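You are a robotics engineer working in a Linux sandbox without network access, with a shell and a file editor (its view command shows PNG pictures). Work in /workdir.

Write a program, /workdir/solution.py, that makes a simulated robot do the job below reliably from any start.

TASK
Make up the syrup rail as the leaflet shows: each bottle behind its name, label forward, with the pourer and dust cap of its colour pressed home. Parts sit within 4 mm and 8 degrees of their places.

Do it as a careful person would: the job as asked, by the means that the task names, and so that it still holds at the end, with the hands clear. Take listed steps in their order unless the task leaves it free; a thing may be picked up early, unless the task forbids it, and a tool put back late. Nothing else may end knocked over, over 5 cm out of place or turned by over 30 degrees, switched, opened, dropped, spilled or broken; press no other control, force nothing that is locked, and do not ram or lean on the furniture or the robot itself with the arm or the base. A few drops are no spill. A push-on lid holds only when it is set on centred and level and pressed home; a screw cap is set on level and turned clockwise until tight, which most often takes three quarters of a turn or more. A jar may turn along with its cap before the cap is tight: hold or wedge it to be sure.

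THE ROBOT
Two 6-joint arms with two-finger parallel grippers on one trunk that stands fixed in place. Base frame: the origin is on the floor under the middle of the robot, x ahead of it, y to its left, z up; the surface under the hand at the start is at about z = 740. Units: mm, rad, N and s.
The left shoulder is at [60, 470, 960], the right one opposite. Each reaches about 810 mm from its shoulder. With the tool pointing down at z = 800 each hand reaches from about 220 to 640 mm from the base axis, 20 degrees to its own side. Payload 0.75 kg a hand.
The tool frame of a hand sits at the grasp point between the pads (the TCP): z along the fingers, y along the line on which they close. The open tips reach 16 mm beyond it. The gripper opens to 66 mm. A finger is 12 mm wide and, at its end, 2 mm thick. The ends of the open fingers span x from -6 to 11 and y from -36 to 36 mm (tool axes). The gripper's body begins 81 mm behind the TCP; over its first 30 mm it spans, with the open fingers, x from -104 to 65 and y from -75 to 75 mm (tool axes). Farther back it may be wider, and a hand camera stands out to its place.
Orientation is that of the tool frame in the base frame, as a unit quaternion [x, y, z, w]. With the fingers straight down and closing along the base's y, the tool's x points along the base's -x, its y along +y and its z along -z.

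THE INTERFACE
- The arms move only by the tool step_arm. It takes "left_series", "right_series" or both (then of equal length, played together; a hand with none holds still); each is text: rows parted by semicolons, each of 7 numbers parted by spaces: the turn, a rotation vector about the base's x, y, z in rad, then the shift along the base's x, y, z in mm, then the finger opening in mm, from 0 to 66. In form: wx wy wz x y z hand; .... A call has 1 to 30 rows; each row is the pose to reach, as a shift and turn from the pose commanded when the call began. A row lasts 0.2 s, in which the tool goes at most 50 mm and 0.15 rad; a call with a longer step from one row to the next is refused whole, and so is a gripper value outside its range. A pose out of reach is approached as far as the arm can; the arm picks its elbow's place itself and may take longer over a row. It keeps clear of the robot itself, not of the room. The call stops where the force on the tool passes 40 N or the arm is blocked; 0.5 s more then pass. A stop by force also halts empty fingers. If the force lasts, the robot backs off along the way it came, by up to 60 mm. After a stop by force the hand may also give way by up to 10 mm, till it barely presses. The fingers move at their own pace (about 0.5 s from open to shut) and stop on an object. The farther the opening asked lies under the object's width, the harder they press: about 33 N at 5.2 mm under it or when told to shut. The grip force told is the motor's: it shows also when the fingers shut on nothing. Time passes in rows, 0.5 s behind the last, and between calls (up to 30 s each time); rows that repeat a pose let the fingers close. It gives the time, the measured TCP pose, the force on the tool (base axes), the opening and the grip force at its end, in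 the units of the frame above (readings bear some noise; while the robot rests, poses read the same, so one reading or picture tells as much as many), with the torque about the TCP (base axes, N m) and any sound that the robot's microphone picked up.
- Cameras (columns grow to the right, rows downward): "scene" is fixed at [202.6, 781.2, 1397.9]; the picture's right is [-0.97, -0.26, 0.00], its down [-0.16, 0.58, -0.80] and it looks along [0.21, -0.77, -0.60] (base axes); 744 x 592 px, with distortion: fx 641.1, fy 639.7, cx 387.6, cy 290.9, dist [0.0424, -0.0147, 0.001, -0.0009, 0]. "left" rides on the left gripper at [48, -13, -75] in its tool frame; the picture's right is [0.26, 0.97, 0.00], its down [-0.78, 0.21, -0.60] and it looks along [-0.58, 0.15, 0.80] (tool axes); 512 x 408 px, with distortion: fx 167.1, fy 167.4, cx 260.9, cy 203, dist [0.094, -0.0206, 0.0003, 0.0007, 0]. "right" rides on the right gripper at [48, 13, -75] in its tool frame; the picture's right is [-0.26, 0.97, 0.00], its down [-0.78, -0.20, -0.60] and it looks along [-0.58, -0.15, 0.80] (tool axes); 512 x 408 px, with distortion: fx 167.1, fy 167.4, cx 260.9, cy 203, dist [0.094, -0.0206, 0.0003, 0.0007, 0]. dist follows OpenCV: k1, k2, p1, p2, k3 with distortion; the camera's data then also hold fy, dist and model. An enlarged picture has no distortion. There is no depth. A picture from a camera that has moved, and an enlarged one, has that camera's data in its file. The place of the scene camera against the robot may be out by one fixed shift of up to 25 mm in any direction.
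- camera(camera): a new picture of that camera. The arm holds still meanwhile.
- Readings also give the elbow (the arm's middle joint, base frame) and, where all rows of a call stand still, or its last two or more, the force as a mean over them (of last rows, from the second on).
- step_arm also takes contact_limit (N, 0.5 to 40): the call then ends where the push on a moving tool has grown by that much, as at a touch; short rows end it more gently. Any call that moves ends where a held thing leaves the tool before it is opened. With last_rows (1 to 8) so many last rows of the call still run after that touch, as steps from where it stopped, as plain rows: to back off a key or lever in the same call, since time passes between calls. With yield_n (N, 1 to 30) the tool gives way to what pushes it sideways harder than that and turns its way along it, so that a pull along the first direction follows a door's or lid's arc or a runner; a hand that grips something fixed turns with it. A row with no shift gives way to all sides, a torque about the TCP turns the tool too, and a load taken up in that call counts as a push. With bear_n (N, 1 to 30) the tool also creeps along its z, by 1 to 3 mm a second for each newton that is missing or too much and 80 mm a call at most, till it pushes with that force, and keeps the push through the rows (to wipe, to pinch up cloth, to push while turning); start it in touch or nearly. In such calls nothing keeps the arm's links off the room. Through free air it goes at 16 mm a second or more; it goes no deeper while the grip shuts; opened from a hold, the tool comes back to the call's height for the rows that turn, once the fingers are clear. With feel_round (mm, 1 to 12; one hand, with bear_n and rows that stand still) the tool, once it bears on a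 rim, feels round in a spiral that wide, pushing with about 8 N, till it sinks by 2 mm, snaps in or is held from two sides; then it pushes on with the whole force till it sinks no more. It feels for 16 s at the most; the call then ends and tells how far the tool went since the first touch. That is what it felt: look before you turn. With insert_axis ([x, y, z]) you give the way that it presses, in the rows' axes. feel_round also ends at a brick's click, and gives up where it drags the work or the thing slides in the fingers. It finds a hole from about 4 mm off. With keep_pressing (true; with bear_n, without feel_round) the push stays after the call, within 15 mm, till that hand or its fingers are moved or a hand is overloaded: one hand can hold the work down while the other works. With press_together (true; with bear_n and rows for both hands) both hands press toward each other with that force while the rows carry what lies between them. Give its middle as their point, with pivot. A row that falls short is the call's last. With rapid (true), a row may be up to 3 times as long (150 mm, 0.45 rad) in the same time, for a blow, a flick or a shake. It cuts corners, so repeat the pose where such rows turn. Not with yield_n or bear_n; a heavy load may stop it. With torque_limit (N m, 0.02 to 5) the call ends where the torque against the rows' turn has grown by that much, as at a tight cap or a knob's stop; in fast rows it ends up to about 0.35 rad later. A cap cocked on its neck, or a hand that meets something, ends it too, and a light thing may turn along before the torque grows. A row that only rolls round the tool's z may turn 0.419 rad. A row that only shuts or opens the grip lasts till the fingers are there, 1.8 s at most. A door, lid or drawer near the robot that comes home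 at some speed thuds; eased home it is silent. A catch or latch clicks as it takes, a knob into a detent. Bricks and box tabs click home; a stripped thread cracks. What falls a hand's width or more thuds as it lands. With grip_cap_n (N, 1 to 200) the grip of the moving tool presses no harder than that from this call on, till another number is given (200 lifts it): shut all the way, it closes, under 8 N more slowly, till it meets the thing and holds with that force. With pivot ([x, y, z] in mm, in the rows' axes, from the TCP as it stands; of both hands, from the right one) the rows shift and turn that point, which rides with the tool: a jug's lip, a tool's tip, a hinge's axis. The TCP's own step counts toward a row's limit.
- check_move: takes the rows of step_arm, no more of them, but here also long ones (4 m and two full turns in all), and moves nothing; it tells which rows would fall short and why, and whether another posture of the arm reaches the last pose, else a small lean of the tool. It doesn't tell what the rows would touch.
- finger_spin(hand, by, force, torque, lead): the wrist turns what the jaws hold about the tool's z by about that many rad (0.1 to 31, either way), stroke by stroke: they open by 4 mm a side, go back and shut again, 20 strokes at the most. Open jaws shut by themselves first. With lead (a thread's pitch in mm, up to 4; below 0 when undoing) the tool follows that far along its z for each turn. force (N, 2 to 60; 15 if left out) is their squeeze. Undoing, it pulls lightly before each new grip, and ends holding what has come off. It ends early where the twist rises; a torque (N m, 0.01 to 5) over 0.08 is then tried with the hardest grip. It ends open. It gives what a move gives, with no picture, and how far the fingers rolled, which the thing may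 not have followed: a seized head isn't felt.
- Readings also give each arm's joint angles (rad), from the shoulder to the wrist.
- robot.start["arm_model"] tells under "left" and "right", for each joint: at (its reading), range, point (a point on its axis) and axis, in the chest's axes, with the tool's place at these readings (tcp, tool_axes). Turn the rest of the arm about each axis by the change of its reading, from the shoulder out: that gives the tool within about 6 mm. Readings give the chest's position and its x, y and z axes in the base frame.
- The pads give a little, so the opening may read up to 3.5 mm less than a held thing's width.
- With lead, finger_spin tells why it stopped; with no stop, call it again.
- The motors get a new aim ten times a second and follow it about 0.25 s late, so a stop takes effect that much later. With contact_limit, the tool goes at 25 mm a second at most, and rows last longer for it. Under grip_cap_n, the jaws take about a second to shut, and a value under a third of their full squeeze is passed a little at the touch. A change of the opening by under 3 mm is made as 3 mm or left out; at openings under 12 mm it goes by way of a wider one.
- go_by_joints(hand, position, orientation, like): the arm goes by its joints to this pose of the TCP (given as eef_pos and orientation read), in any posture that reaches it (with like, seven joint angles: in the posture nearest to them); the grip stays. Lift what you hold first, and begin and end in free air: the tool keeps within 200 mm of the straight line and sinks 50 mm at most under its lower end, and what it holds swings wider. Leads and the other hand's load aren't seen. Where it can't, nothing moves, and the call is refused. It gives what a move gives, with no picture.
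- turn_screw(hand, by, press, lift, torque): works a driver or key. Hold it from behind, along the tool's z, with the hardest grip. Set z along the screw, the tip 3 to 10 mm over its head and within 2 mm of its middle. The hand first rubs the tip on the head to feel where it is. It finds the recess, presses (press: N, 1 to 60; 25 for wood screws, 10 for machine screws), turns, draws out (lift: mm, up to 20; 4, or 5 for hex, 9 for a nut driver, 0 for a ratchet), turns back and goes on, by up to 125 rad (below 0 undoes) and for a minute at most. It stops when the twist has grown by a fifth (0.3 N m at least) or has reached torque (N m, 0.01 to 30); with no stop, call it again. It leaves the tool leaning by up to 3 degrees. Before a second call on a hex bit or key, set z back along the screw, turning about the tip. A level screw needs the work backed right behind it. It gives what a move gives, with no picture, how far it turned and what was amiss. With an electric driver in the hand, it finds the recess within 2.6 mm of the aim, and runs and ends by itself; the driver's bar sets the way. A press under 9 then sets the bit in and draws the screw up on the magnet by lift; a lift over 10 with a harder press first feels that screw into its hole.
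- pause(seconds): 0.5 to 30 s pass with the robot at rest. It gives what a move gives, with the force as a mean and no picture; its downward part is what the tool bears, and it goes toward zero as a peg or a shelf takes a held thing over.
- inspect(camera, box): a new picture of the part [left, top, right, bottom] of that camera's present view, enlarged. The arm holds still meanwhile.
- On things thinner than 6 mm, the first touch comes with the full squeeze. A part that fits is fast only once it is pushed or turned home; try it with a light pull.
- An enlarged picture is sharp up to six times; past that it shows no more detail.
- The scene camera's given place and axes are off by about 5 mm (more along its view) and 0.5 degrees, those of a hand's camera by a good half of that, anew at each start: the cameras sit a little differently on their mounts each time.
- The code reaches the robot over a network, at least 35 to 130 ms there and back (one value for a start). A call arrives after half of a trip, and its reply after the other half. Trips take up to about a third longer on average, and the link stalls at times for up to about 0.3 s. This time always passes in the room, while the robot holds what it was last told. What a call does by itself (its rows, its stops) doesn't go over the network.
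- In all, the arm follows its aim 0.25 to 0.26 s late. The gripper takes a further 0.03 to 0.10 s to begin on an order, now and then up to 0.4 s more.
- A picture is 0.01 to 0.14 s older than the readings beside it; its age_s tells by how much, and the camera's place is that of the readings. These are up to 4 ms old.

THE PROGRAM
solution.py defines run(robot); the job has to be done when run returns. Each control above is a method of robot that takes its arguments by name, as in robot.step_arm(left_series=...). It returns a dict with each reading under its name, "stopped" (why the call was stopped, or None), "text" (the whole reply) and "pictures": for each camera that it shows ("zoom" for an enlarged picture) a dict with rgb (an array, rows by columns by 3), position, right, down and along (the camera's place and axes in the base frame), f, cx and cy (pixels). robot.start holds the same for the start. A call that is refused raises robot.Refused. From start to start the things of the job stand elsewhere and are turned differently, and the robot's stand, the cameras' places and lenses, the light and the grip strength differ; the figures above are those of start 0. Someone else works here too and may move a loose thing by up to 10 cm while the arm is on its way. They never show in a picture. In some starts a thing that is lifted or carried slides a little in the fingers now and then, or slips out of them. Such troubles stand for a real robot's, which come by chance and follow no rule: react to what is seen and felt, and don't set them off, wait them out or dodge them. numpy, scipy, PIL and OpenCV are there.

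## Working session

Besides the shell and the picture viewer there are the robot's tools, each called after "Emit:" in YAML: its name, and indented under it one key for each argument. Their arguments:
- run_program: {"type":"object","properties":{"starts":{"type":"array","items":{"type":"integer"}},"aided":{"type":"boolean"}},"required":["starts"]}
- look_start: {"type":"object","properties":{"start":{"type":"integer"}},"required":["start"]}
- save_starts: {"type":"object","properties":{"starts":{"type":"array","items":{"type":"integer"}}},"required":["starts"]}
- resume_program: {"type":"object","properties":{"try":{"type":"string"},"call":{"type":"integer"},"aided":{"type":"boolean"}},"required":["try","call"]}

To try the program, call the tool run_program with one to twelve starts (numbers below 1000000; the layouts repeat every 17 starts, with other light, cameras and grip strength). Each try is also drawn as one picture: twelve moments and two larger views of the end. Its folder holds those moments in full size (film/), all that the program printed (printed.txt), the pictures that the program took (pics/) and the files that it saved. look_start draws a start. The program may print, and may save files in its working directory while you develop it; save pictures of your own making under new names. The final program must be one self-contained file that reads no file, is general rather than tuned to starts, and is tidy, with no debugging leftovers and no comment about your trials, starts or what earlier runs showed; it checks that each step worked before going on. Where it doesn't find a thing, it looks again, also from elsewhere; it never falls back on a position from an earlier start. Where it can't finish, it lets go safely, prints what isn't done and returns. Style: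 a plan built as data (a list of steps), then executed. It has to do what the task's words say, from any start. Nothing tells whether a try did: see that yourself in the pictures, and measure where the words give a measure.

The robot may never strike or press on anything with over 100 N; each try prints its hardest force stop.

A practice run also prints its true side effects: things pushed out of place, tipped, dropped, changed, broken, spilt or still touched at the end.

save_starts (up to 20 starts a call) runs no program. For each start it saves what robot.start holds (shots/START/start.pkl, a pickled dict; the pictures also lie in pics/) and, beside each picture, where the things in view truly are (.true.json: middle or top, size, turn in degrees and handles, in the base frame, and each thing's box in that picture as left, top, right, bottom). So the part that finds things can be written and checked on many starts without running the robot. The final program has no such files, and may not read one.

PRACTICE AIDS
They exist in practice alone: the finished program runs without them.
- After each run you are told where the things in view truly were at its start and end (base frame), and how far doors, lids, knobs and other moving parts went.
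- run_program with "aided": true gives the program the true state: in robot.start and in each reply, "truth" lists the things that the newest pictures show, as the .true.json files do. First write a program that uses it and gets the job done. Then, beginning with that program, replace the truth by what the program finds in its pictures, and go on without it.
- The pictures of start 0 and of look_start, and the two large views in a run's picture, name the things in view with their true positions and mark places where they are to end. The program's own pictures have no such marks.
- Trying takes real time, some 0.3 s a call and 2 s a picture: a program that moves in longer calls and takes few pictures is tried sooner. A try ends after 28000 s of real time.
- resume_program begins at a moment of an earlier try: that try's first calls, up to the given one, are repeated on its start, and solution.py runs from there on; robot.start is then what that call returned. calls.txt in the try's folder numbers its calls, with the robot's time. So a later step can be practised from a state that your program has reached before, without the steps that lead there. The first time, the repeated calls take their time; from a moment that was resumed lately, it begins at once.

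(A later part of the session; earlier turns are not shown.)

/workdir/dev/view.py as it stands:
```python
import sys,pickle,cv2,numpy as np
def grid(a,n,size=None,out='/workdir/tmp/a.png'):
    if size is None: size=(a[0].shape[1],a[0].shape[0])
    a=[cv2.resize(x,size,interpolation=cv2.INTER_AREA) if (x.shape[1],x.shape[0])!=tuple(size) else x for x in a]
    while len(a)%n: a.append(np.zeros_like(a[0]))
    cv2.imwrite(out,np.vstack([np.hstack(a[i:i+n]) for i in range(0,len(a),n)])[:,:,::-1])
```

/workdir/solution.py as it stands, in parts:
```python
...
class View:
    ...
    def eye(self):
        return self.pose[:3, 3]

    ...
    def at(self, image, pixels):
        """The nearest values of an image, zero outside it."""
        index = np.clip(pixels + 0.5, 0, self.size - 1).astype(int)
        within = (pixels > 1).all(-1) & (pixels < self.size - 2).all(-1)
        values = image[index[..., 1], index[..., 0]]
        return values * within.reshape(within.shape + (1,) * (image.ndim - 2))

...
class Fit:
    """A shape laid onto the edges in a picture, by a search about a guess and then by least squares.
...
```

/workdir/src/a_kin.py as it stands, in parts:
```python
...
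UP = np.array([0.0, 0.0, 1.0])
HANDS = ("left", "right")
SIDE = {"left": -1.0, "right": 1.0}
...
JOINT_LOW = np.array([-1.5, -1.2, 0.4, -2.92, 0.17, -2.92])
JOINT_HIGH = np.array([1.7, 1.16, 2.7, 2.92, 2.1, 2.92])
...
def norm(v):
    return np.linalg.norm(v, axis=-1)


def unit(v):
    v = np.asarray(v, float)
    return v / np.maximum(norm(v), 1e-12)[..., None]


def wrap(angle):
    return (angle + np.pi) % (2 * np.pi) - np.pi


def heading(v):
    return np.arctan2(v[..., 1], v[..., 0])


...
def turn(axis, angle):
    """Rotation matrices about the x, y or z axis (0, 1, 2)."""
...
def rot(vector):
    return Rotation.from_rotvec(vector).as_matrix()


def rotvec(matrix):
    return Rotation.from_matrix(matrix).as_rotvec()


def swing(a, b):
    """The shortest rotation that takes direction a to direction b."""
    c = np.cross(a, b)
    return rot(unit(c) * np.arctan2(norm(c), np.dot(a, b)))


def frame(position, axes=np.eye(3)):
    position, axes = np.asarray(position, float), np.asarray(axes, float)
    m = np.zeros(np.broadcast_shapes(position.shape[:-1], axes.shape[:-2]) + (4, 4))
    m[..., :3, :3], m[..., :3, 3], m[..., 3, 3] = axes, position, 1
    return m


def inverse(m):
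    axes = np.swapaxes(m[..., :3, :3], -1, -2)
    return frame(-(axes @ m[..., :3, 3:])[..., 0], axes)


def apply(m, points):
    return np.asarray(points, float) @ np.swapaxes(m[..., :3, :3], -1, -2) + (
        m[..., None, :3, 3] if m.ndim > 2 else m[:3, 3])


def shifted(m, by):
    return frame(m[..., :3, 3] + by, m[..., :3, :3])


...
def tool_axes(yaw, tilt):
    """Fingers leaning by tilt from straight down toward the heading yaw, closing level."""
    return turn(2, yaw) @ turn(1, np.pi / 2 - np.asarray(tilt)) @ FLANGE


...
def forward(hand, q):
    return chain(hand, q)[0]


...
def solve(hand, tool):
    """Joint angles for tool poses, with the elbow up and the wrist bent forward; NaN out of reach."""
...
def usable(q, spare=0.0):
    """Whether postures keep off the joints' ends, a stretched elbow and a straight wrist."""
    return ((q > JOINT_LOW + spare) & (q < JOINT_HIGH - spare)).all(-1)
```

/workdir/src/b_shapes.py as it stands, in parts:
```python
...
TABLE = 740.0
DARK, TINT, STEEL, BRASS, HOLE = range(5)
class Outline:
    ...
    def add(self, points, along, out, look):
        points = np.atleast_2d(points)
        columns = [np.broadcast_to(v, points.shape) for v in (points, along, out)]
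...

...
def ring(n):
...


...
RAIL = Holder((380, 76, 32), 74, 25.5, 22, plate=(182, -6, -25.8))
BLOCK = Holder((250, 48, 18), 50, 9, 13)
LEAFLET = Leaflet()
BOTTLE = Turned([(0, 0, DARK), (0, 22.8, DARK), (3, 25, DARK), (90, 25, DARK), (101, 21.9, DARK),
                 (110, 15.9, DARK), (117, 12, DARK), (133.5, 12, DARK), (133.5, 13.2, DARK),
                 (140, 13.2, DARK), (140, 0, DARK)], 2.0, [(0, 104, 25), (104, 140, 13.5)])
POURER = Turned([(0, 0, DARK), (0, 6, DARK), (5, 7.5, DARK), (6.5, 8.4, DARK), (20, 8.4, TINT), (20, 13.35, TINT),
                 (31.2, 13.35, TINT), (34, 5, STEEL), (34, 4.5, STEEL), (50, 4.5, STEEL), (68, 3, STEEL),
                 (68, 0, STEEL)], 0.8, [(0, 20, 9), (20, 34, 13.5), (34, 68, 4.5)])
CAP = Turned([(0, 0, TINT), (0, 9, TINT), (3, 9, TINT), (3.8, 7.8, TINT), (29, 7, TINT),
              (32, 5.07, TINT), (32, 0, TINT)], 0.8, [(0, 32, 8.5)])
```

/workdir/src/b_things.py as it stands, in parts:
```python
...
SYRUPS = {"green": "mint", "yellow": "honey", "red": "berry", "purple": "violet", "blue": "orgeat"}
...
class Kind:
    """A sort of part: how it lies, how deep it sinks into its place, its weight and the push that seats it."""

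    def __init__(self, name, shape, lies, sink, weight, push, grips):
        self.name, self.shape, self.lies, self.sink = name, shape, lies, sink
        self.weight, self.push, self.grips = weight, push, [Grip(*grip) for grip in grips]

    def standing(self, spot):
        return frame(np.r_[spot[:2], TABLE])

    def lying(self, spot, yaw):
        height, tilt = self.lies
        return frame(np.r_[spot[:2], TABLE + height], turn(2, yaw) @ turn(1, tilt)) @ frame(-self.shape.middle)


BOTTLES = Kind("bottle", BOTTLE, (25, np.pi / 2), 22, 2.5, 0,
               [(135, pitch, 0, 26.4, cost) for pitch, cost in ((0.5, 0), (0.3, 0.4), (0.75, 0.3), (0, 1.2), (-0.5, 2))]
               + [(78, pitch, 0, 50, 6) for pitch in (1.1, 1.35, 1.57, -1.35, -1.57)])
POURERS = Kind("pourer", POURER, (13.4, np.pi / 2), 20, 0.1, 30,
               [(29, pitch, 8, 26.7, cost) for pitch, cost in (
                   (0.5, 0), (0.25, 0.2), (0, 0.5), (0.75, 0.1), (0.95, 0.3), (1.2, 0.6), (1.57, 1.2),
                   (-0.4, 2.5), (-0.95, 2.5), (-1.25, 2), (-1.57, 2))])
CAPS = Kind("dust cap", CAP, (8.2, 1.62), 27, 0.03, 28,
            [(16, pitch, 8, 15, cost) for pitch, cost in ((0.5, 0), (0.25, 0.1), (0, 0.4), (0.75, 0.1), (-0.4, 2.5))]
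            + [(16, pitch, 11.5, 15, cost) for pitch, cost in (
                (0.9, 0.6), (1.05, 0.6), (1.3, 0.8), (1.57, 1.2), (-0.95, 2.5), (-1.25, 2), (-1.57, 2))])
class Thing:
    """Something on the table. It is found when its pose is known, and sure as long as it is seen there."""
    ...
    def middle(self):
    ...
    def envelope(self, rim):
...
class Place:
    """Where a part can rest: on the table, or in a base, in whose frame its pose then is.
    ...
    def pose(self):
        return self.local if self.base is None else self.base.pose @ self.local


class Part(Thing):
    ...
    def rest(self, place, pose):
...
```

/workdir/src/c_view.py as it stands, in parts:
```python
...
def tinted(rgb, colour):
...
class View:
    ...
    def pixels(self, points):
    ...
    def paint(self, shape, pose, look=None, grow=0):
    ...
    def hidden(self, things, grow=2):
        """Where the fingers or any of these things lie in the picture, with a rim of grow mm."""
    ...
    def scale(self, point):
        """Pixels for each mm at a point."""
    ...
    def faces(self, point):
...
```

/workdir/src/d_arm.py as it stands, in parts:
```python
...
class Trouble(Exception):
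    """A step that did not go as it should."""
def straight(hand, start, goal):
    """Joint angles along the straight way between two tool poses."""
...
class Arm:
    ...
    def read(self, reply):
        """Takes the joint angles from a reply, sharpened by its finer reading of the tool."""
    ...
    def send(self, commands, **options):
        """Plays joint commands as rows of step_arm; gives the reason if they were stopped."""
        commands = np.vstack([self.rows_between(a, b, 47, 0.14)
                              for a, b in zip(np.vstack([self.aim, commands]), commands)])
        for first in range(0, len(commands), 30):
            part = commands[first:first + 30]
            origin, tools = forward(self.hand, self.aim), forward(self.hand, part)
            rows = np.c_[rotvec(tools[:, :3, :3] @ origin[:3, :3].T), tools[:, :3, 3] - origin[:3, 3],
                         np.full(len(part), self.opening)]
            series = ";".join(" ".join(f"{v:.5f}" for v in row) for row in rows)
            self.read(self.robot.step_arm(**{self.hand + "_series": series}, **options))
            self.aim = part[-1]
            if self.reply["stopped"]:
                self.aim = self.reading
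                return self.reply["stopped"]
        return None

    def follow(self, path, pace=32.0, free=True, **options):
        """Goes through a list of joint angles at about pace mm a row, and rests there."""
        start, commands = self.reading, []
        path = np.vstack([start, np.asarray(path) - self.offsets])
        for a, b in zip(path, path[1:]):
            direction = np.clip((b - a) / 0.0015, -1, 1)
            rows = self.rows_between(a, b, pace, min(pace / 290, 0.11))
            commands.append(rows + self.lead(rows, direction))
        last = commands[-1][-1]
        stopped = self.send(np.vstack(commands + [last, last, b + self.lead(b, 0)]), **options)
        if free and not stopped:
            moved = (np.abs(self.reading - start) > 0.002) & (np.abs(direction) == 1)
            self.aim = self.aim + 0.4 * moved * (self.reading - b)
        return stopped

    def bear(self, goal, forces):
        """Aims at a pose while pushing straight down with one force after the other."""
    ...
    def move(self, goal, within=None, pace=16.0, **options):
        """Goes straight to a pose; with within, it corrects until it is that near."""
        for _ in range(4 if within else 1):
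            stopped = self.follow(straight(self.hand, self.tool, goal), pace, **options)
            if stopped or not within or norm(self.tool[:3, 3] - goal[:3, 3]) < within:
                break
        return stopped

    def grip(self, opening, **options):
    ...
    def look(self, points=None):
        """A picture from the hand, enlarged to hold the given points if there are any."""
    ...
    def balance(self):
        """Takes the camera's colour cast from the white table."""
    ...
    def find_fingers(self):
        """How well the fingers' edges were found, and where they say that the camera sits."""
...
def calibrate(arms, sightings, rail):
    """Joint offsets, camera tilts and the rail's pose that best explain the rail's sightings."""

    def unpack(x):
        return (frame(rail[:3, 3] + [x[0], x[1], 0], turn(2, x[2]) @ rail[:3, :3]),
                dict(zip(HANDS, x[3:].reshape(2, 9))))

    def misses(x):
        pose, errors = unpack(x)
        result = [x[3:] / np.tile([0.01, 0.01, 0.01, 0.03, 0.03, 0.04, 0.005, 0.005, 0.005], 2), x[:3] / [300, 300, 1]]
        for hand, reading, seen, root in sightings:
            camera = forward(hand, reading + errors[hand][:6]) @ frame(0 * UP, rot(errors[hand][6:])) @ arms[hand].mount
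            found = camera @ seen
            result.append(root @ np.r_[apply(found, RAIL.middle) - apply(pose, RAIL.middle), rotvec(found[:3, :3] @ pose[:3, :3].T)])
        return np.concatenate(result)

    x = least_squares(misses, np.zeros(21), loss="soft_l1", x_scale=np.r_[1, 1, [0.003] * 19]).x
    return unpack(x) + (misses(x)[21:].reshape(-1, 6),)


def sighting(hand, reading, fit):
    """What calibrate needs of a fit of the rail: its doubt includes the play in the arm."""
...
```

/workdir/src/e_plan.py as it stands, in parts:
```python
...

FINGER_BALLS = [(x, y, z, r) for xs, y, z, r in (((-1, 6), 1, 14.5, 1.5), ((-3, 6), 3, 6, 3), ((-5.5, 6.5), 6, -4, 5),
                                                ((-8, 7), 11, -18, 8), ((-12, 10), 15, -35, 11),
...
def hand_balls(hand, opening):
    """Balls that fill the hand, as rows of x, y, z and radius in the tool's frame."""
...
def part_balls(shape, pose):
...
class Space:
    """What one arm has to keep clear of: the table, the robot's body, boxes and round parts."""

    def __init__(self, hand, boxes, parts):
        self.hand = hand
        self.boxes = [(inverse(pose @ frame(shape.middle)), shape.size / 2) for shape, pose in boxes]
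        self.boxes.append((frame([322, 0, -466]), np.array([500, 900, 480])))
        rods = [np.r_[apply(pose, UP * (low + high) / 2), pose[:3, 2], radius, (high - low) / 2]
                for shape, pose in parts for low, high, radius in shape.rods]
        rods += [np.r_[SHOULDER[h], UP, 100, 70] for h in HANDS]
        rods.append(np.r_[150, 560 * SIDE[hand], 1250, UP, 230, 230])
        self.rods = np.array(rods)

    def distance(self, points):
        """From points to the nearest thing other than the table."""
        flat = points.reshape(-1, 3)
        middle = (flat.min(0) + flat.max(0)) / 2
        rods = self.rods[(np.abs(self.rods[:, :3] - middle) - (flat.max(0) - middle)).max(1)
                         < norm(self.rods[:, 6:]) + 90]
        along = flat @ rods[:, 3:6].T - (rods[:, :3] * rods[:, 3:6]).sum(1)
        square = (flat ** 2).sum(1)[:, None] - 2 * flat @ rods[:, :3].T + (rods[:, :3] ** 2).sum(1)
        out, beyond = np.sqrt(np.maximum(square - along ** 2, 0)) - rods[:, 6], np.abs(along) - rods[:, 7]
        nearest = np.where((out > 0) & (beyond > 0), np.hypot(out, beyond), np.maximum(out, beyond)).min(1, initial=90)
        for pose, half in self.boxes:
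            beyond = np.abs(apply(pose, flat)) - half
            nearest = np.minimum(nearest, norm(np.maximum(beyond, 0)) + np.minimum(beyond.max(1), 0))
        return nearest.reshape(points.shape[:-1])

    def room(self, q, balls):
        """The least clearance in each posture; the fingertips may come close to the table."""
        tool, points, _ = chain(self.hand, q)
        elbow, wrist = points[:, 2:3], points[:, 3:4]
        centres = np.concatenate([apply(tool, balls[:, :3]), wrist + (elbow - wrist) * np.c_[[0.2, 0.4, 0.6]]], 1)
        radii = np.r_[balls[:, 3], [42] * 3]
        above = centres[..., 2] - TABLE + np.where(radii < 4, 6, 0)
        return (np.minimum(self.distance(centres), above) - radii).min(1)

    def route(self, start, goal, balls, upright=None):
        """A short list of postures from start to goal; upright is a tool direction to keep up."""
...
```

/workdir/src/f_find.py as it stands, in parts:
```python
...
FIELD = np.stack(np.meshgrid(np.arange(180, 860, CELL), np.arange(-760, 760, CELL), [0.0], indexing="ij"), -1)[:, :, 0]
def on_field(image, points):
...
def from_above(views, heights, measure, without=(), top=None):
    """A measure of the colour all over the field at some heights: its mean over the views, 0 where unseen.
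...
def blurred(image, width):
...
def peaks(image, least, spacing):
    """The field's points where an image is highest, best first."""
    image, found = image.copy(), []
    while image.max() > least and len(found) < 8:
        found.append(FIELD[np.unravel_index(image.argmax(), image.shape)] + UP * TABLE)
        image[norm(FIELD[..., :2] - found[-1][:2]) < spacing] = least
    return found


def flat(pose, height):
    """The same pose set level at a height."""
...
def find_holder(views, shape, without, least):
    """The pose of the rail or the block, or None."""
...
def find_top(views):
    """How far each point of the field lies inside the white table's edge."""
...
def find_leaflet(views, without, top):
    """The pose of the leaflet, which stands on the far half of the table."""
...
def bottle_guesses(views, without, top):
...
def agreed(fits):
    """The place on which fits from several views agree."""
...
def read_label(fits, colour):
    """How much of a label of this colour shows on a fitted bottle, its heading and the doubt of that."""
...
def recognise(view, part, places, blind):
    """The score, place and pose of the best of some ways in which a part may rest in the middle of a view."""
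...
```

View /workdir/tmp/a.png

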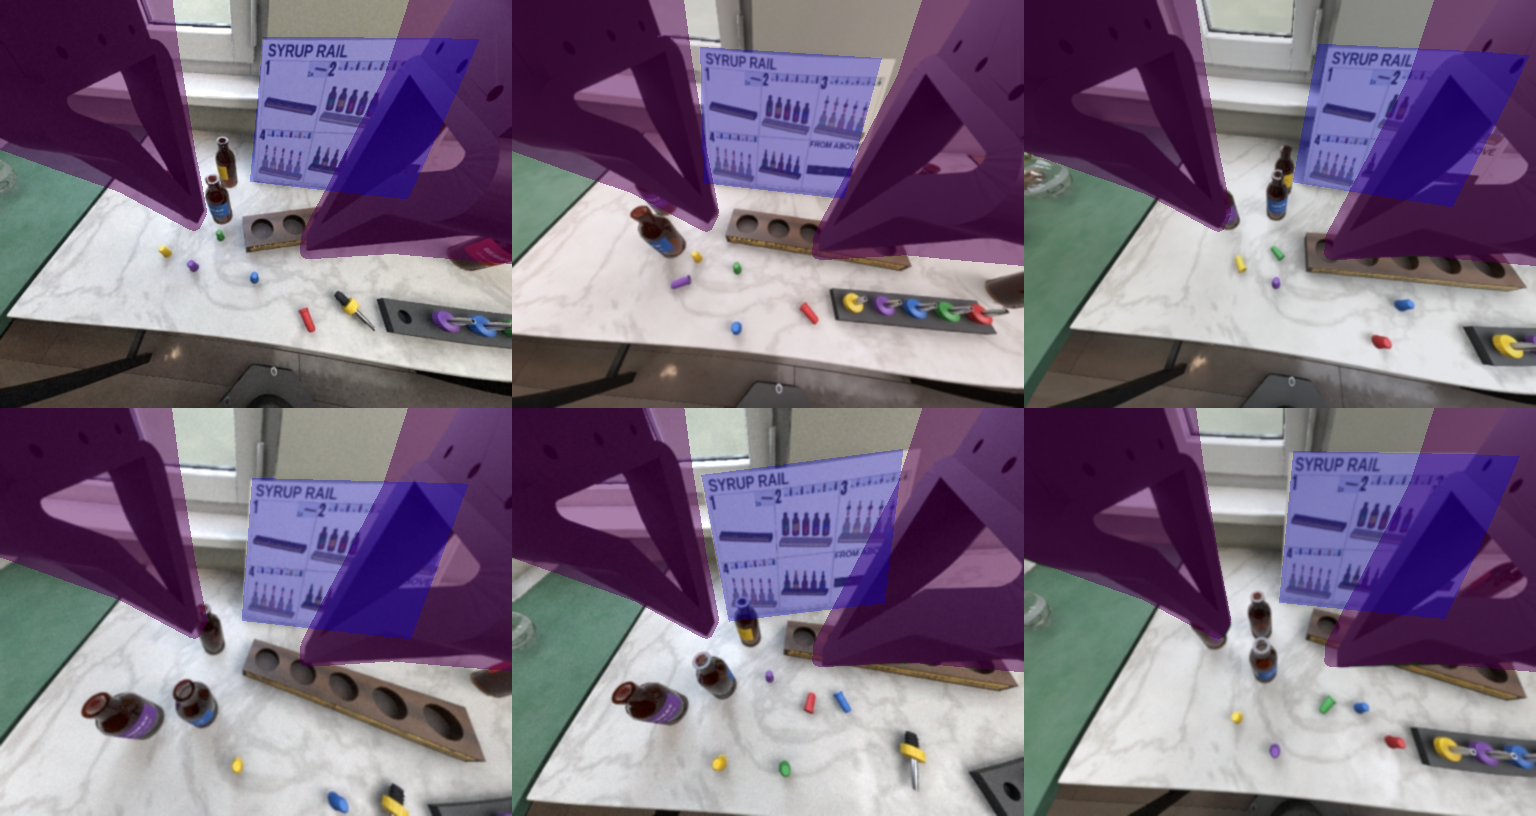

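```bash
cd /workdir && python3 - <<'E'
s=open('src/f_find.py').read()
s=s.replace("len(found) < 8","len(found) < 16")
open('src/f_find.py','w').write(s)

s=open('src/b_things.py').read()
s=s.replace('''        return self.local if self.base is None else self.base.pose @ self.local
''','''        return self.local if self.base is None else self.on(self.base.pose)

    def on(self, base_pose):
        """The upright pose under the mouth of a base that stands so."""
        pose = base_pose @ self.local
        return frame(apply(pose, UP * self.sink) - UP * self.sink, turn(2, heading(pose[:3, 0])))
''')
s=s.replace('''    """A sort of part: how it lies, how deep it sinks into its place, its weight and the push that seats it."""

    def __init__(self, name, shape, lies, sink, weight, push, grips):
        self.name, self.shape, self.lies, self.sink = name, shape, lies, sink
''','''    """A sort of part: the height and tilt at which it lies, its weight, the push that seats it, its grips."""

    def __init__(self, name, shape, lies, weight, push, grips):
        self.name, self.shape, self.lies = name, shape, lies
''').replace("np.pi / 2), 22, 2.5, 0,","np.pi / 2), 2.5, 0,").replace("np.pi / 2), 20, 0.1, 30,","np.pi / 2), 0.1, 30,").replace("1.62), 27, 0.03, 28,","1.62), 0.03, 28,")
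s=s.replace("        return frame(np.r_[spot[:2], TABLE])\n","        return Place(frame(np.r_[spot[:2], TABLE]))\n").replace("        return frame(np.r_[spot[:2], TABLE + height], turn(2, yaw) @ turn(1, tilt)) @ frame(-self.shape.middle)","        return Place(frame(np.r_[spot[:2], TABLE + height], turn(2, yaw) @ turn(1, tilt)) @ frame(-self.shape.middle))")
open('src/b_things.py','w').write(s)

s=open('src/e_plan.py').read()
s=s.replace('''    def __init__(self, hand, boxes, parts):
        self.hand = hand
        self.boxes = [(inverse(pose @ frame(shape.middle)), shape.size / 2) for shape, pose in boxes]
        self.boxes.append((frame([322, 0, -466]), np.array([500, 900, 480])))
        rods = [np.r_[apply(pose, UP * (low + high) / 2), pose[:3, 2], radius, (high - low) / 2]
                for shape, pose in parts for low, high, radius in shape.rods]
''','''    def __init__(self, hand, things, zones):
        self.hand = hand
        self.boxes = [(inverse(thing.pose @ frame(thing.shape.middle)), thing.shape.size / 2)
                      for thing in things if not isinstance(thing, Part)]
        self.boxes += [(frame(-np.add(low, high) / 2), np.subtract(high, low) / 2) for low, high in [BODY] + zones]
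        rods = [np.r_[apply(thing.pose, UP * (low + high) / 2), thing.pose[:3, 2], radius, (high - low) / 2]
                for thing in things if isinstance(thing, Part) for low, high, radius in thing.shape.rods]
''').replace('''    """What one arm has to keep clear of: the table, the robot's body, boxes and round parts."""''','''    """What one arm has to keep clear of: the table, the robot, things, and zones given by two corners."""''')
s=s.replace("FINGER_BALLS = [","BODY = ((-822, -900, -14), (178, 900, 946))\nFINGER_BALLS = [")
s=s.replace('''        above = centres[..., 2] - TABLE + np.where(radii < 4, 6, 0)
        return (np.minimum(self.distance(centres), above) - radii).min(1)''','''        centres[..., 2] += np.where(radii < 4, 8, 0)
        return (np.minimum(self.distance(centres), centres[..., 2] - TABLE) - radii).min(1)''').replace("the fingertips may come close to the table","the fingertips may come close to what lies under them")
s=s.replace('''        for pose, half in self.boxes:
            beyond''','''        for pose, half in self.boxes:
            if norm(np.maximum(np.abs(apply(pose, middle)) - half, 0)) > norm(flat.max(0) - middle) + 90:
                continue
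            beyond''')
s+='''

SPINS = 24
SPUN = frame(0 * UP, turn(2, np.arange(SPINS) * 2 * np.pi / SPINS))
STANDOFF, LIFT, LEG_COST = 60.0, 20.0, 4.0


def backed(tool, by):
    return tool @ frame(-UP * by)


def hold_costs(space, tools, opening, sink):
    """How awkward it is to come to each tool pose with open fingers and to lift there; inf where it can't be done."""
    stages = np.array([tools, backed(tools, STANDOFF / 2), backed(tools, STANDOFF), shifted(tools, UP * (sink + LIFT))])
    q = solve(space.hand, stages)
    with np.errstate(invalid="ignore"):
        fine = usable(q, 0.03).all(0) & (np.abs(q - q[0]).max((0, -1)) < 0.8) & (tools[..., 2, 2] < 0.1)
    costs = np.full(fine.shape, np.inf)
    if fine.any():
        q = q[:, fine]
        room = space.room(q.reshape(-1, 6), hand_balls(space.hand, opening)).reshape(4, -1).min(0)
        ends = np.maximum(1 - np.minimum(q - JOINT_LOW, JOINT_HIGH - q) / 0.3, 0) ** 2
        strain = 1.5 * ends.sum(2).max(0) + 3 * np.maximum(1 - q[0, :, 2], 0) + 0.15 * np.abs(q[0][:, [3, 5]]).sum(1)
        costs[fine] = np.where(room > 3, strain + np.maximum(18 - room, 0) ** 2 / 45, np.inf)
    return costs


def placing(pose, held, tool, keyed):
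    """The tool pose nearest to tool that brings a held part to pose; keyed, in its turn about its axis too."""
    axes = swing(tool[:3, :3] @ held[:3, 2], pose[:3, 2]) @ tool[:3, :3]
    if keyed:
        axes = pose[:3, :3] @ held[:3, :3].T
    return frame(pose[:3, 3] - axes @ held[:3, 3], axes)


class Itinerary:
    """The cheapest way of a part to its home: in one hold, or set down on the way and taken anew.

    stops: pairs of a place where it may be set down and what that costs.
    """

    def __init__(self, part, spaces, stops):
        self.part, self.spaces = part, spaces
        self.places = [Place(part.pose, sink=part.place.sink), part.home] + [place for place, _ in stops]
        tolls = np.array([np.inf, np.inf] + [toll for _, toll in stops])
        self.holds = list(itertools.product(spaces, part.kind.grips))
        self.costs = np.stack([self.costs_at(place) for place in self.places], 1)
        costs = self.costs if part.kind is BOTTLES else self.costs.min(2, keepdims=True)
        steps = np.arange(costs.shape[2])
        costs = costs[:, :, (steps[:, None] + steps) % len(steps)]
        extras = LEG_COST + np.array([grip.cost for _, grip in self.holds])[:, None]
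        self.onward = np.full((len(self.places), len(steps)), np.inf)
        for _ in range(4):
            self.onward[1, 0] = 0.0
            carried = extras + (costs + self.onward[:, None]).min((1, 3))
            self.onward = tolls[:, None] + (costs + carried[:, None, :, None]).min((0, 2))
        self.onward[1, 0] = 0.0
        totals = self.costs[:, 0] + carried
        hold, spin = np.unravel_index(totals.argmin(), totals.shape)
        self.cost, (self.hand, self.grip) = totals[hold, spin], self.holds[hold]
        self.held = inverse(SPUN[spin] @ self.grip.tool)

    def costs_at(self, place):
        grips = self.part.kind.grips
        tools = place.pose @ SPUN @ np.array([grip.tool for grip in grips])[:, None]
        openings = np.array([grip.opening for grip in grips])
        costs = np.zeros((len(self.spaces), len(grips), SPINS))
        for (k, space), opening in itertools.product(enumerate(self.spaces.values()), set(openings)):
            costs[k, openings == opening] = hold_costs(space, tools[openings == opening], opening, place.sink)
        return costs.reshape(-1, SPINS)

    def next_stop(self, held, failed):
        """The best place for the part as it now lies in the hand, and its pose there; None if there is none."""
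        best = (np.inf, None)
        for place, onward in sorted(zip(self.places, self.onward), key=lambda entry: entry[1].min()):
            if onward.min() < best[0] and place not in failed:
                poses = place.pose @ SPUN
                totals = onward + hold_costs(self.spaces[self.hand], poses @ inverse(held), self.grip.opening, place.sink)
                if totals.min() < best[0]:
                    best = (totals.min(), (place, poses[totals.argmin()]))
        return best[1]
'''
open('src/e_plan.py','w').write(s)

s=open('src/d_arm.py').read()
s=s.replace('''            self.aim = part[-1]
            if self.reply["stopped"]:
                self.aim = self.reading
                return self.reply["stopped"]
        return None
''','''            self.aim = part[-1]
            if self.reply["stopped"] or np.abs(self.reading - self.aim).max() > 0.2:
                self.aim = self.reading
                return self.reply["stopped"] or "it fell short"
        return None
''')
s=s.replace('''        if free and not stopped:
            moved''','''        if stopped:
            raise Trouble(f"the {self.hand} arm stopped: {stopped}")
        if free:
            moved''').replace('''            self.aim = self.aim + 0.4 * moved * (self.reading - b)
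        return stopped
''','''            self.aim = self.aim + 0.4 * moved * (self.reading - b)
''').replace('''            stopped = self.follow(straight(self.hand, self.tool, goal), pace, **options)
            if stopped or not within or norm(self.tool[:3, 3] - goal[:3, 3]) < within:
                break
        return stopped
''','''            self.follow(straight(self.hand, self.tool, goal), pace, **options)
            if not within or norm(self.tool[:3, 3] - goal[:3, 3]) < within:
                break
''').replace(" + (misses(x)[21:].reshape(-1, 6),)","")
open('src/d_arm.py','w').write(s)
E
cat > src/g_bench.py <<'E'

# ---------------------------------------------------------------- the bench

PARK = (300, 500, 1080, 0.0, 0.1)
LOOKOUTS = [(410, 110, 1040, -0.2, 0.0), (470, 330, 1040, -1.2, 0.0), (540, 470, 1040, -1.9, 0.0),
            (540, 370, 1040, 0.1, 0.0), (450, 140, 1040, 1.3, 0.0), (310, 250, 1040, 0.0, 0.0)]
LOOKOUT_SHIFTS = [(0, 0, 0, 0, 0), (-40, 60, -20, 0.5, 0.2), (30, -40, -10, -0.4, 0.25)]
RAIL_VIEWS = [(-40, 110, 985, -0.6, 0.4), (-60, 0, 975, -0.3, 0.75), (-110, 40, 1000, -1.2, 0.5),
              (-150, 60, 975, -0.1, 1.0), (-90, 200, 1000, -1.5, 0.35)]
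UNSEEN = ((200, -800, 700), (1100, 800, 890))
HEADINGS = np.arange(24) * np.pi / 12


def posture(hand, x, y, z, yaw, tilt, about=(0, 0)):
    """Joint angles for a pose given for the left hand, mirrored for the right."""
    k = -SIDE[hand]
    return solve(hand, frame([about[0] + x, about[1] + k * y, z], tool_axes(k * yaw, tilt)))


class Bench:
    """What is known of the things on the table, and the arms that look at them."""

    def __init__(self, robot):
        self.arms = {hand: Arm(robot, hand) for hand in HANDS}
        self.rail, self.block = Thing("rail", RAIL), Thing("pourer block", BLOCK)
        self.leaflet = Thing("leaflet", LEAFLET)
        self.top, self.zones, self.views, self.parts = None, [], [], []
        facing = turn(2, -np.pi / 2)
        self.holes = {BOTTLES: [Place(frame(hole - UP * RAIL.depth, facing), self.rail, RAIL.depth, RAIL.depth) for hole in RAIL.holes],
                      POURERS: [Place(frame(hole - UP * BLOCK.depth), self.block, BLOCK.depth, 19.5) for hole in BLOCK.holes],
                      CAPS: []}
        for colour, well in zip(SYRUPS, self.holes[BOTTLES]):
            bottle = Part(BOTTLES, colour, Place(well.local, self.rail, well.sink, well.sunk))
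            pourer = Part(POURERS, colour, Place(frame(UP * 120), bottle, 20, 19.5))
            self.parts += [bottle, pourer, Part(CAPS, colour, Place(frame(UP * 41), pourer, 27))]

    def things(self, *but):
        return [thing for thing in [self.rail, self.block, self.leaflet] + self.parts
                if thing.pose is not None and thing not in but]

    def missing(self, kind):
        return [part for part in self.parts if part.kind is kind and not part.sure]

    def space(self, hand, *but):
        unseen = not self.rail.sure or any(part not in but for part in self.missing(BOTTLES))
        return Space(hand, self.things(*but), self.zones + [UNSEEN] * unseen)

    # ---- going about

    def travel(self, arm, goal, part=None, held=None):
        """Takes an arm to a posture by a clear way, with the other arm parked."""
        self.park(self.arms[HANDS[arm.hand == "left"]])
        balls = hand_balls(arm.hand, arm.opening if part is None else arm.gap)
        if part is not None:
            balls = np.vstack([balls, part_balls(part.shape, held)])
        upright = held[:3, 2] if part is not None and part.kind is BOTTLES and part.upright else None
        arm.follow(self.space(arm.hand, part).route(arm.joints, goal, balls, upright))

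    def park(self, arm):
        goal = posture(arm.hand, *PARK)
        if np.abs(arm.joints - goal).max() > 0.15:
            arm.follow(self.space(arm.hand).route(arm.joints, goal, hand_balls(arm.hand, arm.opening)))

    def free(self, arm, q):
        return usable(q) and self.space(arm.hand).room(q[None], hand_balls(arm.hand, arm.opening))[0] > 15

    def face(self, point, side=None, reach=150, but=()):
        """Brings a hand to where its camera sees a point freely, if need be from one side; gives its arm."""
        tools = backed(frame(point, tool_axes(HEADINGS[:, None], [0, 0.3, 0.6, 0.9])).reshape(-1, 4, 4), reach)
        best = (np.inf, None, None)
        for hand, arm in self.arms.items():
            q = solve(hand, tools)
            q = q[usable(q, 0.05)]
            if not len(q):
                continue
            sights = (forward(hand, q) @ arm.mount)[:, :3, 3] - point
            rays = point + UP * 10 + sights[:, None] * np.linspace(0.15, 0.9, 12)[:, None]
            blocked = np.maximum(18 - Space(hand, self.things(*but), []).distance(rays).min(1), 0)
            costs = (np.abs(q - arm.joints).max(1) + 0.2 * blocked + 1.5 * (np.abs(arm.joints - posture(hand, *PARK)).max() < 0.15)
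                     + 4 * np.abs(unit(sights)[:, 2] - (0.85 if side is None else 0.7)))
            if side is not None:
                costs += 5 * np.abs(wrap(heading(sights) - side))
            costs[self.space(hand).room(q, hand_balls(hand, 66)) < 22] = np.inf
            if costs.min() < best[0]:
                best = (costs.min(), arm, q[costs.argmin()])
        _, arm, q = best
        if arm is not None:
            arm.opening = 66
            self.travel(arm, q)
        return arm

    def tour(self, shift):
        views = []
        for hand, arm in self.arms.items():
            arm.opening = 66
            for lookout in LOOKOUTS:
                q = posture(hand, *np.add(lookout, shift))
                if self.free(arm, q):
                    self.travel(arm, q)
                    views.append(arm.look())
        return views

    # ---- the first look

    def start(self):
        """Looks over the table with both hands and measures how the arms and cameras are off."""
        shots = []
        for arm in self.arms.values():
            self.park(arm)
        for hand, arm in self.arms.items():
            mounts = []
            for shift in LOOKOUT_SHIFTS:
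                for k, lookout in enumerate(LOOKOUTS):
                    arm.opening = 34 + 7 * (k % 3)
                    self.travel(arm, posture(hand, *np.add(lookout, shift)))
                    if not mounts:
                        arm.balance()
                    mounts.append(arm.find_fingers())
                    arm.grip(66)
                    shots.append((arm, arm.reading, arm.look()))
                    if self.rail.pose is None:
                        self.rail.pose = find_holder([shots[-1][2]], RAIL, (), 0.8)
                if self.rail.pose is not None:
                    break
            else:
                raise Trouble("the rail was not found")
            arm.mount[:3, 3] = np.median([pose[:3, 3] for _, pose in sorted(mounts, key=lambda m: -m[0])[:4]], 0)
            arm.opening = 20
            for lookout in RAIL_VIEWS:
                q = posture(hand, *lookout, about=self.rail.pose[:2, 3])
                if self.free(arm, q):
                    self.travel(arm, q)
                    shots.append((arm, arm.reading, arm.look()))
        self.calibrate(shots)
        self.views = [view for _, _, view in shots]
        self.top = find_top(self.views)
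        self.leaflet.pose = find_leaflet(self.views, [self.rail], self.top)
        self.rail.sure = self.leaflet.sure = True
        (front, right, _), (_, left, _) = FIELD[self.top > 0].min(0), FIELD[self.top > 0].max(0)
        self.zones = [((front + 520, -1200, 700), (1400, 1200, 1600)), ((0, left + 40, 700), (1400, 1200, 900)),
                      ((0, -1200, 700), (1400, right - 40, 900))]

    def calibrate(self, shots):
        sightings = []
        for arm, reading, view in shots:
            view.pose = forward(arm.hand, reading) @ arm.mount
            fit = Fit(view, RAIL, self.rail.pose, (40, 0.1), search=50)
            if fit.match > 0.75 and fit.seen > 0.3:
                sightings.append(sighting(arm.hand, reading, fit))
        self.rail.pose, errors = calibrate(self.arms, sightings, self.rail.pose)
        for hand, arm in self.arms.items():
            arm.offsets = errors[hand][:6]
            arm.mount = frame(0 * UP, rot(errors[hand][6:])) @ arm.mount
        for arm, reading, view in shots:
            view.pose = forward(arm.hand, reading + arm.offsets) @ arm.mount

    # ---- finding what is missing

    def locate(self):
        """Finds every thing that is not surely placed: near where it was, then from more and more lookouts."""
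        for shift in [None] + LOOKOUT_SHIFTS:
            lost = [thing for thing in [self.rail, self.block] + self.parts if not thing.sure]
            if not lost:
                return
            views, self.views = self.views or (self.look_around(lost) if shift is None else self.tour(shift)), []
            if views:
                self.find_holders(views)
                self.find_bottles(views)
                for colour in self.colours_by_side(views):
                    self.find_small(views, *colour)
        lost = [thing.name for thing in [self.rail] + self.parts if not thing.sure]
        if lost:
            raise Trouble("not found: " + ", ".join(lost))

    def look_around(self, lost):
        views = []
        for thing in [thing for thing in lost if thing.pose is not None][:3]:
            for side in (2.0, np.pi, -2.0):
                arm = self.face(np.r_[thing.middle[:2], TABLE + 40], side, 230, lost)
                views += [arm.look()] if arm else []
        return views

    def known(self, *but):
        return [thing for thing in self.things(*but) if thing.sure]

    def find_holders(self, views):
        for holder, least in ((self.rail, 0.7), (self.block, 0.6)):
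            load = [part for part in self.parts if self.carrier(part) is holder]
            pose = None if holder.sure else find_holder(views, holder.shape, self.known(*load), least)
            if pose is not None:
                for part in load:
                    part.pose = pose @ inverse(holder.pose) @ part.pose
                holder.pose, holder.sure = pose, True

    def carrier(self, part):
        base = part.place and part.place.base
        return self.carrier(base) if isinstance(base, Part) else base

    def vacant(self, kind, part=None):
        """The holes of the rail or the block that hold no other part."""
        return [place for place in self.holes[kind] if place.base.sure and all(
            norm(other.pose[:3, 3] - place.pose[:3, 3]) > 20 for other in self.known(part) if isinstance(other, Part))]

    def rests(self, part, point):
        """The ways in which a part may be resting near a point."""
        places = [place for place in self.vacant(part.kind, part) if norm(place.pose[:2, 3] - point[:2]) < 25]
        if part.kind is not BOTTLES and part.home.base.seated and norm(part.home.pose[:2, 3] - point[:2]) < 25:
            places.append(part.home)
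        return places or [part.kind.standing(point)] + [part.kind.lying(point, yaw) for yaw in HEADINGS]

    def find_bottles(self, views):
        if not self.missing(BOTTLES):
            return
        known, found = self.known(), []
        guesses = [Thing("", BOTTLE, self.rests(self.missing(BOTTLES)[0], point)[0].pose)
                   for point in bottle_guesses(views, known, self.top)]
        for guess in guesses:
            others = [thing for thing in guesses + known if thing is not guess and thing.shape is BOTTLE]
            fits = [Fit(view, BOTTLE, guess.pose, (10, 10, 2, 0.01, 0.01, 0.01), search=14, blind=view.hidden(others))
                    for view in views if norm(view.eye - guess.middle) < 650]
            fits = [fit for fit in fits if fit.match > 0.75 and fit.seen > 0.4]
            if len(fits) >= 2 + (len(views) > 8):
                guess.pose = frame(np.r_[agreed(fits)[:2], guess.pose[2, 3]])
                found.append((guess, fits))
        found.sort(key=lambda entry: -max(read_label(entry[1], colour)[0] for colour in HUES))
        for k, (guess, fits) in enumerate(found):
            self.name_bottle(guess, fits, [other for other, _ in found[k + 1:]])
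        for part in self.missing(BOTTLES):
            for point in peaks(blurred(from_above(views, 25, darkness, self.known(), self.top)[0], 14), 0.5, 90)[:2]:
                if not part.sure and on_field(self.top, point) > 30:
                    self.identify([part], point + UP * 25, 260)

    def name_bottle(self, guess, fits, others):
        """Tells a bottle by its label, from further sides where none shows; the last one needs no label."""
        for side in (0, 0.9, -0.9, None):
            wanted = self.missing(BOTTLES)
            if not wanted:
                return
            (amount, yaw, doubt), part = max(((read_label(fits, part.colour), part) for part in wanted), key=lambda entry: entry[0])
            if amount > 3 or (len(wanted) == 1 and not others):
                pose = guess.pose @ frame(0 * UP, turn(2, yaw))
                part.rest(self.rests(part, pose[:3, 3])[0], pose)
                part.doubt = doubt
                return
            arm = side is not None and self.face(guess.middle, yaw + side, 200)
            if arm:
                view = arm.look(guess.envelope(20))
                fit = Fit(view, BOTTLE, guess.pose, (6, 6, 2, 0.01, 0.01, 0.01), search=10)
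                fits = fits + [fit] * (fit.match > 0.5)

    def colours_by_side(self, views):
        """Pairs of a colour that is missing and the spots where it shows, from right to left."""
        spots = []
        for colour in {part.colour for part in self.missing(POURERS) + self.missing(CAPS)}:
            without = [thing for thing in self.known(self.block) if thing.shape in (RAIL, BOTTLE, LEAFLET) or thing.colour == colour]
            layers = from_above(views, (10, 28), lambda rgb: tinted(rgb, colour), without, self.top)
            points = peaks(np.maximum(*(blurred(layer, 5) for layer in layers)), 0.12, 40)[:4]
            spots += [(rank > 1, point[1], colour, point) for rank, point in enumerate(points)]
        return [spot[2:] for spot in sorted(spots, key=lambda spot: spot[:2])]

    def find_small(self, views, colour, point):
        wanted = [part for part in self.missing(POURERS) + self.missing(CAPS) if part.colour == colour]
        if wanted:
            self.identify(wanted, point + UP * 15, 150)

    def identify(self, parts, point, reach):
        """Takes a close look at a point, and places that of the parts which shows there."""
        arm = self.face(point, reach=reach, but=parts + [self.block])
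        if arm is None:
            return
        view = arm.look(point + np.array(list(itertools.product((-0.25, 0.25), repeat=3))) * reach)
        blind = view.hidden([thing for thing in self.known(self.block, self.leaflet)
                             if thing.shape in (RAIL, BOTTLE) or thing.colour == parts[0].colour])
        (score, place, pose), part = max(((recognise(view, part, self.rests(part, point), blind), part) for part in parts),
                                         key=lambda entry: entry[0][0])
        note("identify", part.name, round(score, 2), view=view, shapes=[(part.shape, pose)] if place else [])
        if score > 0.5:
            part.rest(place, pose)
            part.doubt = np.pi

    def glance(self, arm):
        """Checks in a wide picture that the loose things in view still stand where they stood."""
        view = arm.look()
        for thing in self.things(self.leaflet):
            small = thing.shape in (POURER, CAP)
            if not view.faces(thing.middle) or norm(thing.middle - view.eye) > 450 or (isinstance(thing, Part) and thing.place.base):
                continue
            blind = view.hidden([other for other in self.things(thing, self.leaflet) if isinstance(other, Part)
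                                 and (not isinstance(thing, Part) or norm(other.middle - view.eye) < norm(thing.middle - view.eye) + 30)], 5)
            if small:
                model = view.paint(thing.shape, thing.pose, TINT, int(1 + 6 * view.scale(thing.middle)))
                area = view.paint(thing.shape, thing.pose, TINT).sum()
                inside = view.at(~blind, view.pixels(thing.envelope(8))).all()
                share = (tinted(view.rgb, thing.colour) & model).sum() / max(area, 1) if inside and area > 30 else 1
                gone = share < 0.2
            else:
                fit = Fit(view, thing.shape, thing.pose, (5, 0.01), search=7, blind=blind)
                share = fit.match
                gone = fit.seen > 0.5 and (fit.match < 0.45 or norm(fit.pose[:2, 3] - thing.pose[:2, 3]) > 15)
            if gone:
                note("gone", thing.name, round(share, 2), view=view, shapes=[(thing.shape, thing.pose)])
                thing.sure = False
        moved = [thing.name for thing in self.things() if not thing.sure]
        if moved:
            raise Trouble("moved: " + ", ".join(moved))
E
cat > src/h_work.py <<'E'

# ---------------------------------------------------------------- handling parts

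class Worker:
    """Takes parts to their places, one hold at a time."""

    def __init__(self, bench):
        self.bench = bench

    def stops(self, part):
        """Where a part may be set down on its way, with the cost of each place."""
        bench, kind = self.bench, part.kind
        spots = FIELD[::9, ::11][bench.top[::9, ::11] > 45] + UP * TABLE
        spots = spots[norm(spots[:, :2]) < 720]
        space = bench.space("left", part)
        room = np.min([space.distance(spots + UP * z) for z in (10, kind.shape.length)], 0) - kind.shape.r.max()
        ends = np.array([part.pose[:2, 3], part.home.pose[:2, 3]])
        tolls = (norm(spots[:, None, :2] - ends).sum(1) - norm(ends[0] - ends[1])) / 250 + np.maximum(50 - room, 0) / 25
        order = [k for k in np.argsort(tolls)[:90] if room[k] > 22]
        stops = [(place, 1.0) for place in bench.vacant(kind, part)]
        if kind is not POURERS:
            stops += [(kind.standing(spots[k]), tolls[k]) for k in order]
        if kind is POURERS or (kind is CAPS and not part.upright):
            roomy = [k for k in order if room[k] > 15 + kind.shape.length / 2][:36:3]
            stops += [(kind.lying(spots[k], yaw), 2 + tolls[k]) for k in roomy for yaw in HEADINGS[k % 2::2]]
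        return stops

    def itinerary(self, part, direct=False):
        base = part.home.base if part.kind is POURERS else None
        return Itinerary(part, {hand: self.bench.space(hand, part, base) for hand in HANDS}, [] if direct else self.stops(part))

    def measure(self, arm, thing, pose, search, spread, sunk=-1.0, without=(), axes=np.eye(3), points=None):
        """Fits a thing in a close picture, about a pose; things before it and those in without are left out."""
        probe = Thing("", thing.shape, pose)
        view = arm.look(probe.envelope(4 + search) if points is None else points)
        before = [other for other in self.bench.parts if other is not thing and other.pose is not None and other not in without and (
            not isinstance(thing, Part) or (other is not thing.home.base and other.home.base is not thing
                                            and norm(other.middle - view.eye) < norm(probe.middle - view.eye)))]
        fit = Fit(view, thing.shape, pose, spread, thing.colour, search, view.hidden(before + list(without), 1.5), sunk, axes)
        return fit

    def resting(self, arm, part, search):
        """Measures anew a part that stands or lies."""
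        spread = (6, 6, 3, 0.015, 0.015, 0.001 if part.upright else 0.15)
        fit = self.measure(arm, part, part.pose, search, spread, part.place.sunk)
        note("rest", part.name, round(fit.match, 2), round(fit.seen, 2), (fit.pose[:3, 3] - part.pose[:3, 3]).round(1), fit=fit)
        if fit.match < 0.55 or fit.seen < 0.25:
            part.sure = False
            raise Trouble(f"the {part.name} is not where it was")
        part.pose = fit.pose
        self.label(part, fit)

    def label(self, part, fit):
        """Turns a bottle's pose to its label, where this picture tells that better than the earlier ones."""
        if part.kind is BOTTLES and part.upright:
            amount, yaw, doubt = read_label([fit], part.colour)
            note("label", round(amount), np.degrees([wrap(yaw - heading(part.pose[:3, 0])), doubt, part.doubt]).round(1))
            if amount > 3 and doubt < max(part.doubt, 0.04):
                part.pose = frame(part.pose[:3, 3], swing(UP, part.pose[:3, 2]) @ turn(2, yaw))
                part.doubt = doubt

    def in_hand(self, arm, part, held, grip):
        """Measures how a part lies in the fingers."""
        if abs(arm.gap - grip.width + 1.4) > 4:
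            raise Trouble(f"the {part.name} is no longer held")
        for search in (5, 16):
            fit = self.measure(arm, part, arm.tool @ held, search, (4, 1, 4, 0.02, 0.15, 0.02), axes=arm.tool[:3, :3])
            note("held", part.name, round(fit.match, 2), round(fit.seen, 2), apply(inverse(arm.tool) @ fit.pose, UP * grip.height).round(1),
                 np.degrees(rotvec((inverse(arm.tool) @ fit.pose @ inverse(held))[:3, :3])).round(1), fit=fit)
            if fit.match > 0.55:
                break
        if fit.match > 0.4:
            part.pose = fit.pose
            self.label(part, fit)
        else:
            part.pose = arm.tool @ held
        return inverse(arm.tool) @ part.pose

    def reach_for(self, arm, part, way):
        """Comes up to a part, looking as it goes, and closes on it; gives the part's pose in the tool's frame."""
        bench, held, hand = self.bench, way.held, arm.hand
        standoff = backed(part.pose @ inverse(held), STANDOFF)
        rise = UP * max(940 - standoff[2, 3], 30)
        arm.opening = way.grip.opening
        for overlook in (shifted(standoff, rise), backed(shifted(standoff, rise / 2), 70), backed(standoff, 70), standoff):
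            if overlook is standoff or bench.free(arm, solve(hand, overlook)):
                bench.travel(arm, solve(hand, overlook))
                break
        bench.glance(arm)
        bench.travel(arm, solve(hand, standoff))
        tool = part.pose @ inverse(held)
        for search, back, within in ((12, 22, None), (4, 0, 1.0)):
            self.resting(arm, part, search)
            tool = placing(part.pose, held, tool, False)
            arm.move(backed(tool, back), within)
        held = inverse(arm.tool) @ part.pose
        gap = arm.grip(0)
        note("grip", part.name, hand, way.grip.pitch, gap, (arm.tool[:3, 3] - tool[:3, 3]).round(1))
        if abs(gap - way.grip.width + 1.4) > 3:
            part.sure = False
            raise Trouble(f"the {part.name} was missed")
        return held

    def target(self, arm, part, place, search):
        """Measures the rail, block, bottle or pourer that a held part is to go into; gives the pose in it."""
        base = place.base
        if isinstance(base, Part):
            mouth = apply(base.pose, UP * base.shape.length)
            points = mouth + np.array(list(itertools.product((-24, 24), (-24, 24), (-50, 12))))
            fit = self.measure(arm, base, base.pose, search, (4, 4, 2, 0.01, 0.01, 0.001), base.place.sunk, [part], points=points)
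        else:
            fit = self.measure(arm, base, base.pose, search, (5, 0.015), -np.inf, [part])
        note("target", base.name, round(fit.match, 2), round(fit.seen, 2), (place.on(fit.pose)[:3, 3] - place.pose[:3, 3]).round(1), fit=fit)
        if fit.match < 0.45 or fit.found < 25:
            raise Trouble(f"the {base.name} is not where it was")
        if isinstance(base, Part):
            base.pose = fit.pose
        return place.on(fit.pose)

    def bring(self, arm, part, held, grip, place, pose):
        """Carries a part over its place and lets it down into it; gives the tool's pose once it is home."""
        bench, keyed = self.bench, place is part.home and part.kind is BOTTLES
        tool = pose @ inverse(held)
        hover = shifted(tool, UP * (place.sink + LIFT))
        if place.base is not None and not isinstance(place.base, Part):
            ahead = unit((tool[:3, 3] - (tool @ arm.mount)[:3, 3]) * [1, 1, 0])
            short = solve(arm.hand, shifted(hover, UP * 5 - 60 * ahead))
            balls = np.vstack([hand_balls(arm.hand, arm.gap), part_balls(part.shape, held)])
            clear = usable(short) and bench.space(arm.hand, part).room(short[None], balls)[0] > 10
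            bench.travel(arm, short if clear else solve(arm.hand, hover), part, held)
            part.pose = arm.tool @ held
            pose = self.target(arm, part, place, 8) @ inverse(place.pose) @ pose
            hover = shifted(pose @ inverse(held), UP * (place.sink + LIFT))
        bench.travel(arm, solve(arm.hand, hover), part, held)
        for nudge in ((0, 0), (0, 0), (1.8, 0), (-1.8, 0), (0, 1.8), (0, -1.8)):
            held = self.in_hand(arm, part, held, grip)
            for above, search in ((7, 7), (3, 2.5))[not isinstance(place.base, Part):]:
                if isinstance(place.base, Part):
                    part.pose = arm.tool @ held
                    pose = self.target(arm, part, place, search)
                tool = shifted(placing(pose, held, tool, keyed), turn(2, heading(tool[:3, 1]) + np.pi / 2) @ np.r_[nudge, 0])
                arm.move(shifted(tool, UP * (place.sink + above + 2 * (part.kind is BOTTLES))), 0.7 if place.sink else 2)
            if self.enter(arm, place, tool):
                return tool
            arm.move(shifted(tool, UP * (place.sink + LIFT)))
        raise Trouble(f"the {part.name} does not go into its place")

    def enter(self, arm, place, tool):
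        """Lowers a held part, first by a little to feel that it enters."""
        if place.sink:
            arm.move(shifted(tool, UP * (place.sink - 7)), pace=4, free=False)
            if arm.tool[2, 3] - tool[2, 3] > place.sink - 4:
                arm.bear(shifted(tool, UP * (place.sink - 5)), (3, 5, 5, 5))
            note("enter", (arm.tool[:3, 3] - tool[:3, 3] - UP * place.sink).round(1), arm.force)
            if arm.tool[2, 3] - tool[2, 3] > place.sink - 3.5:
                return False
        arm.move(shifted(tool, -UP * (0 if isinstance(place.base, Part) else 2.5)), pace=5, free=False)
        note("down", (arm.tool[:3, 3] - tool[:3, 3]).round(1), arm.force)
        return True

    def press(self, arm, part, tool):
        """Pushes a part home with a growing force, short of the arm's own stop, and eases off again."""
        for force in part.kind.push * np.array([0.4, 0.65, 0.85, 1.0]):
            stopped = arm.bear(shifted(tool, UP * (arm.tool[2, 3] - tool[2, 3] - 0.5)), force + np.array([-4, -1, 0, 0]))
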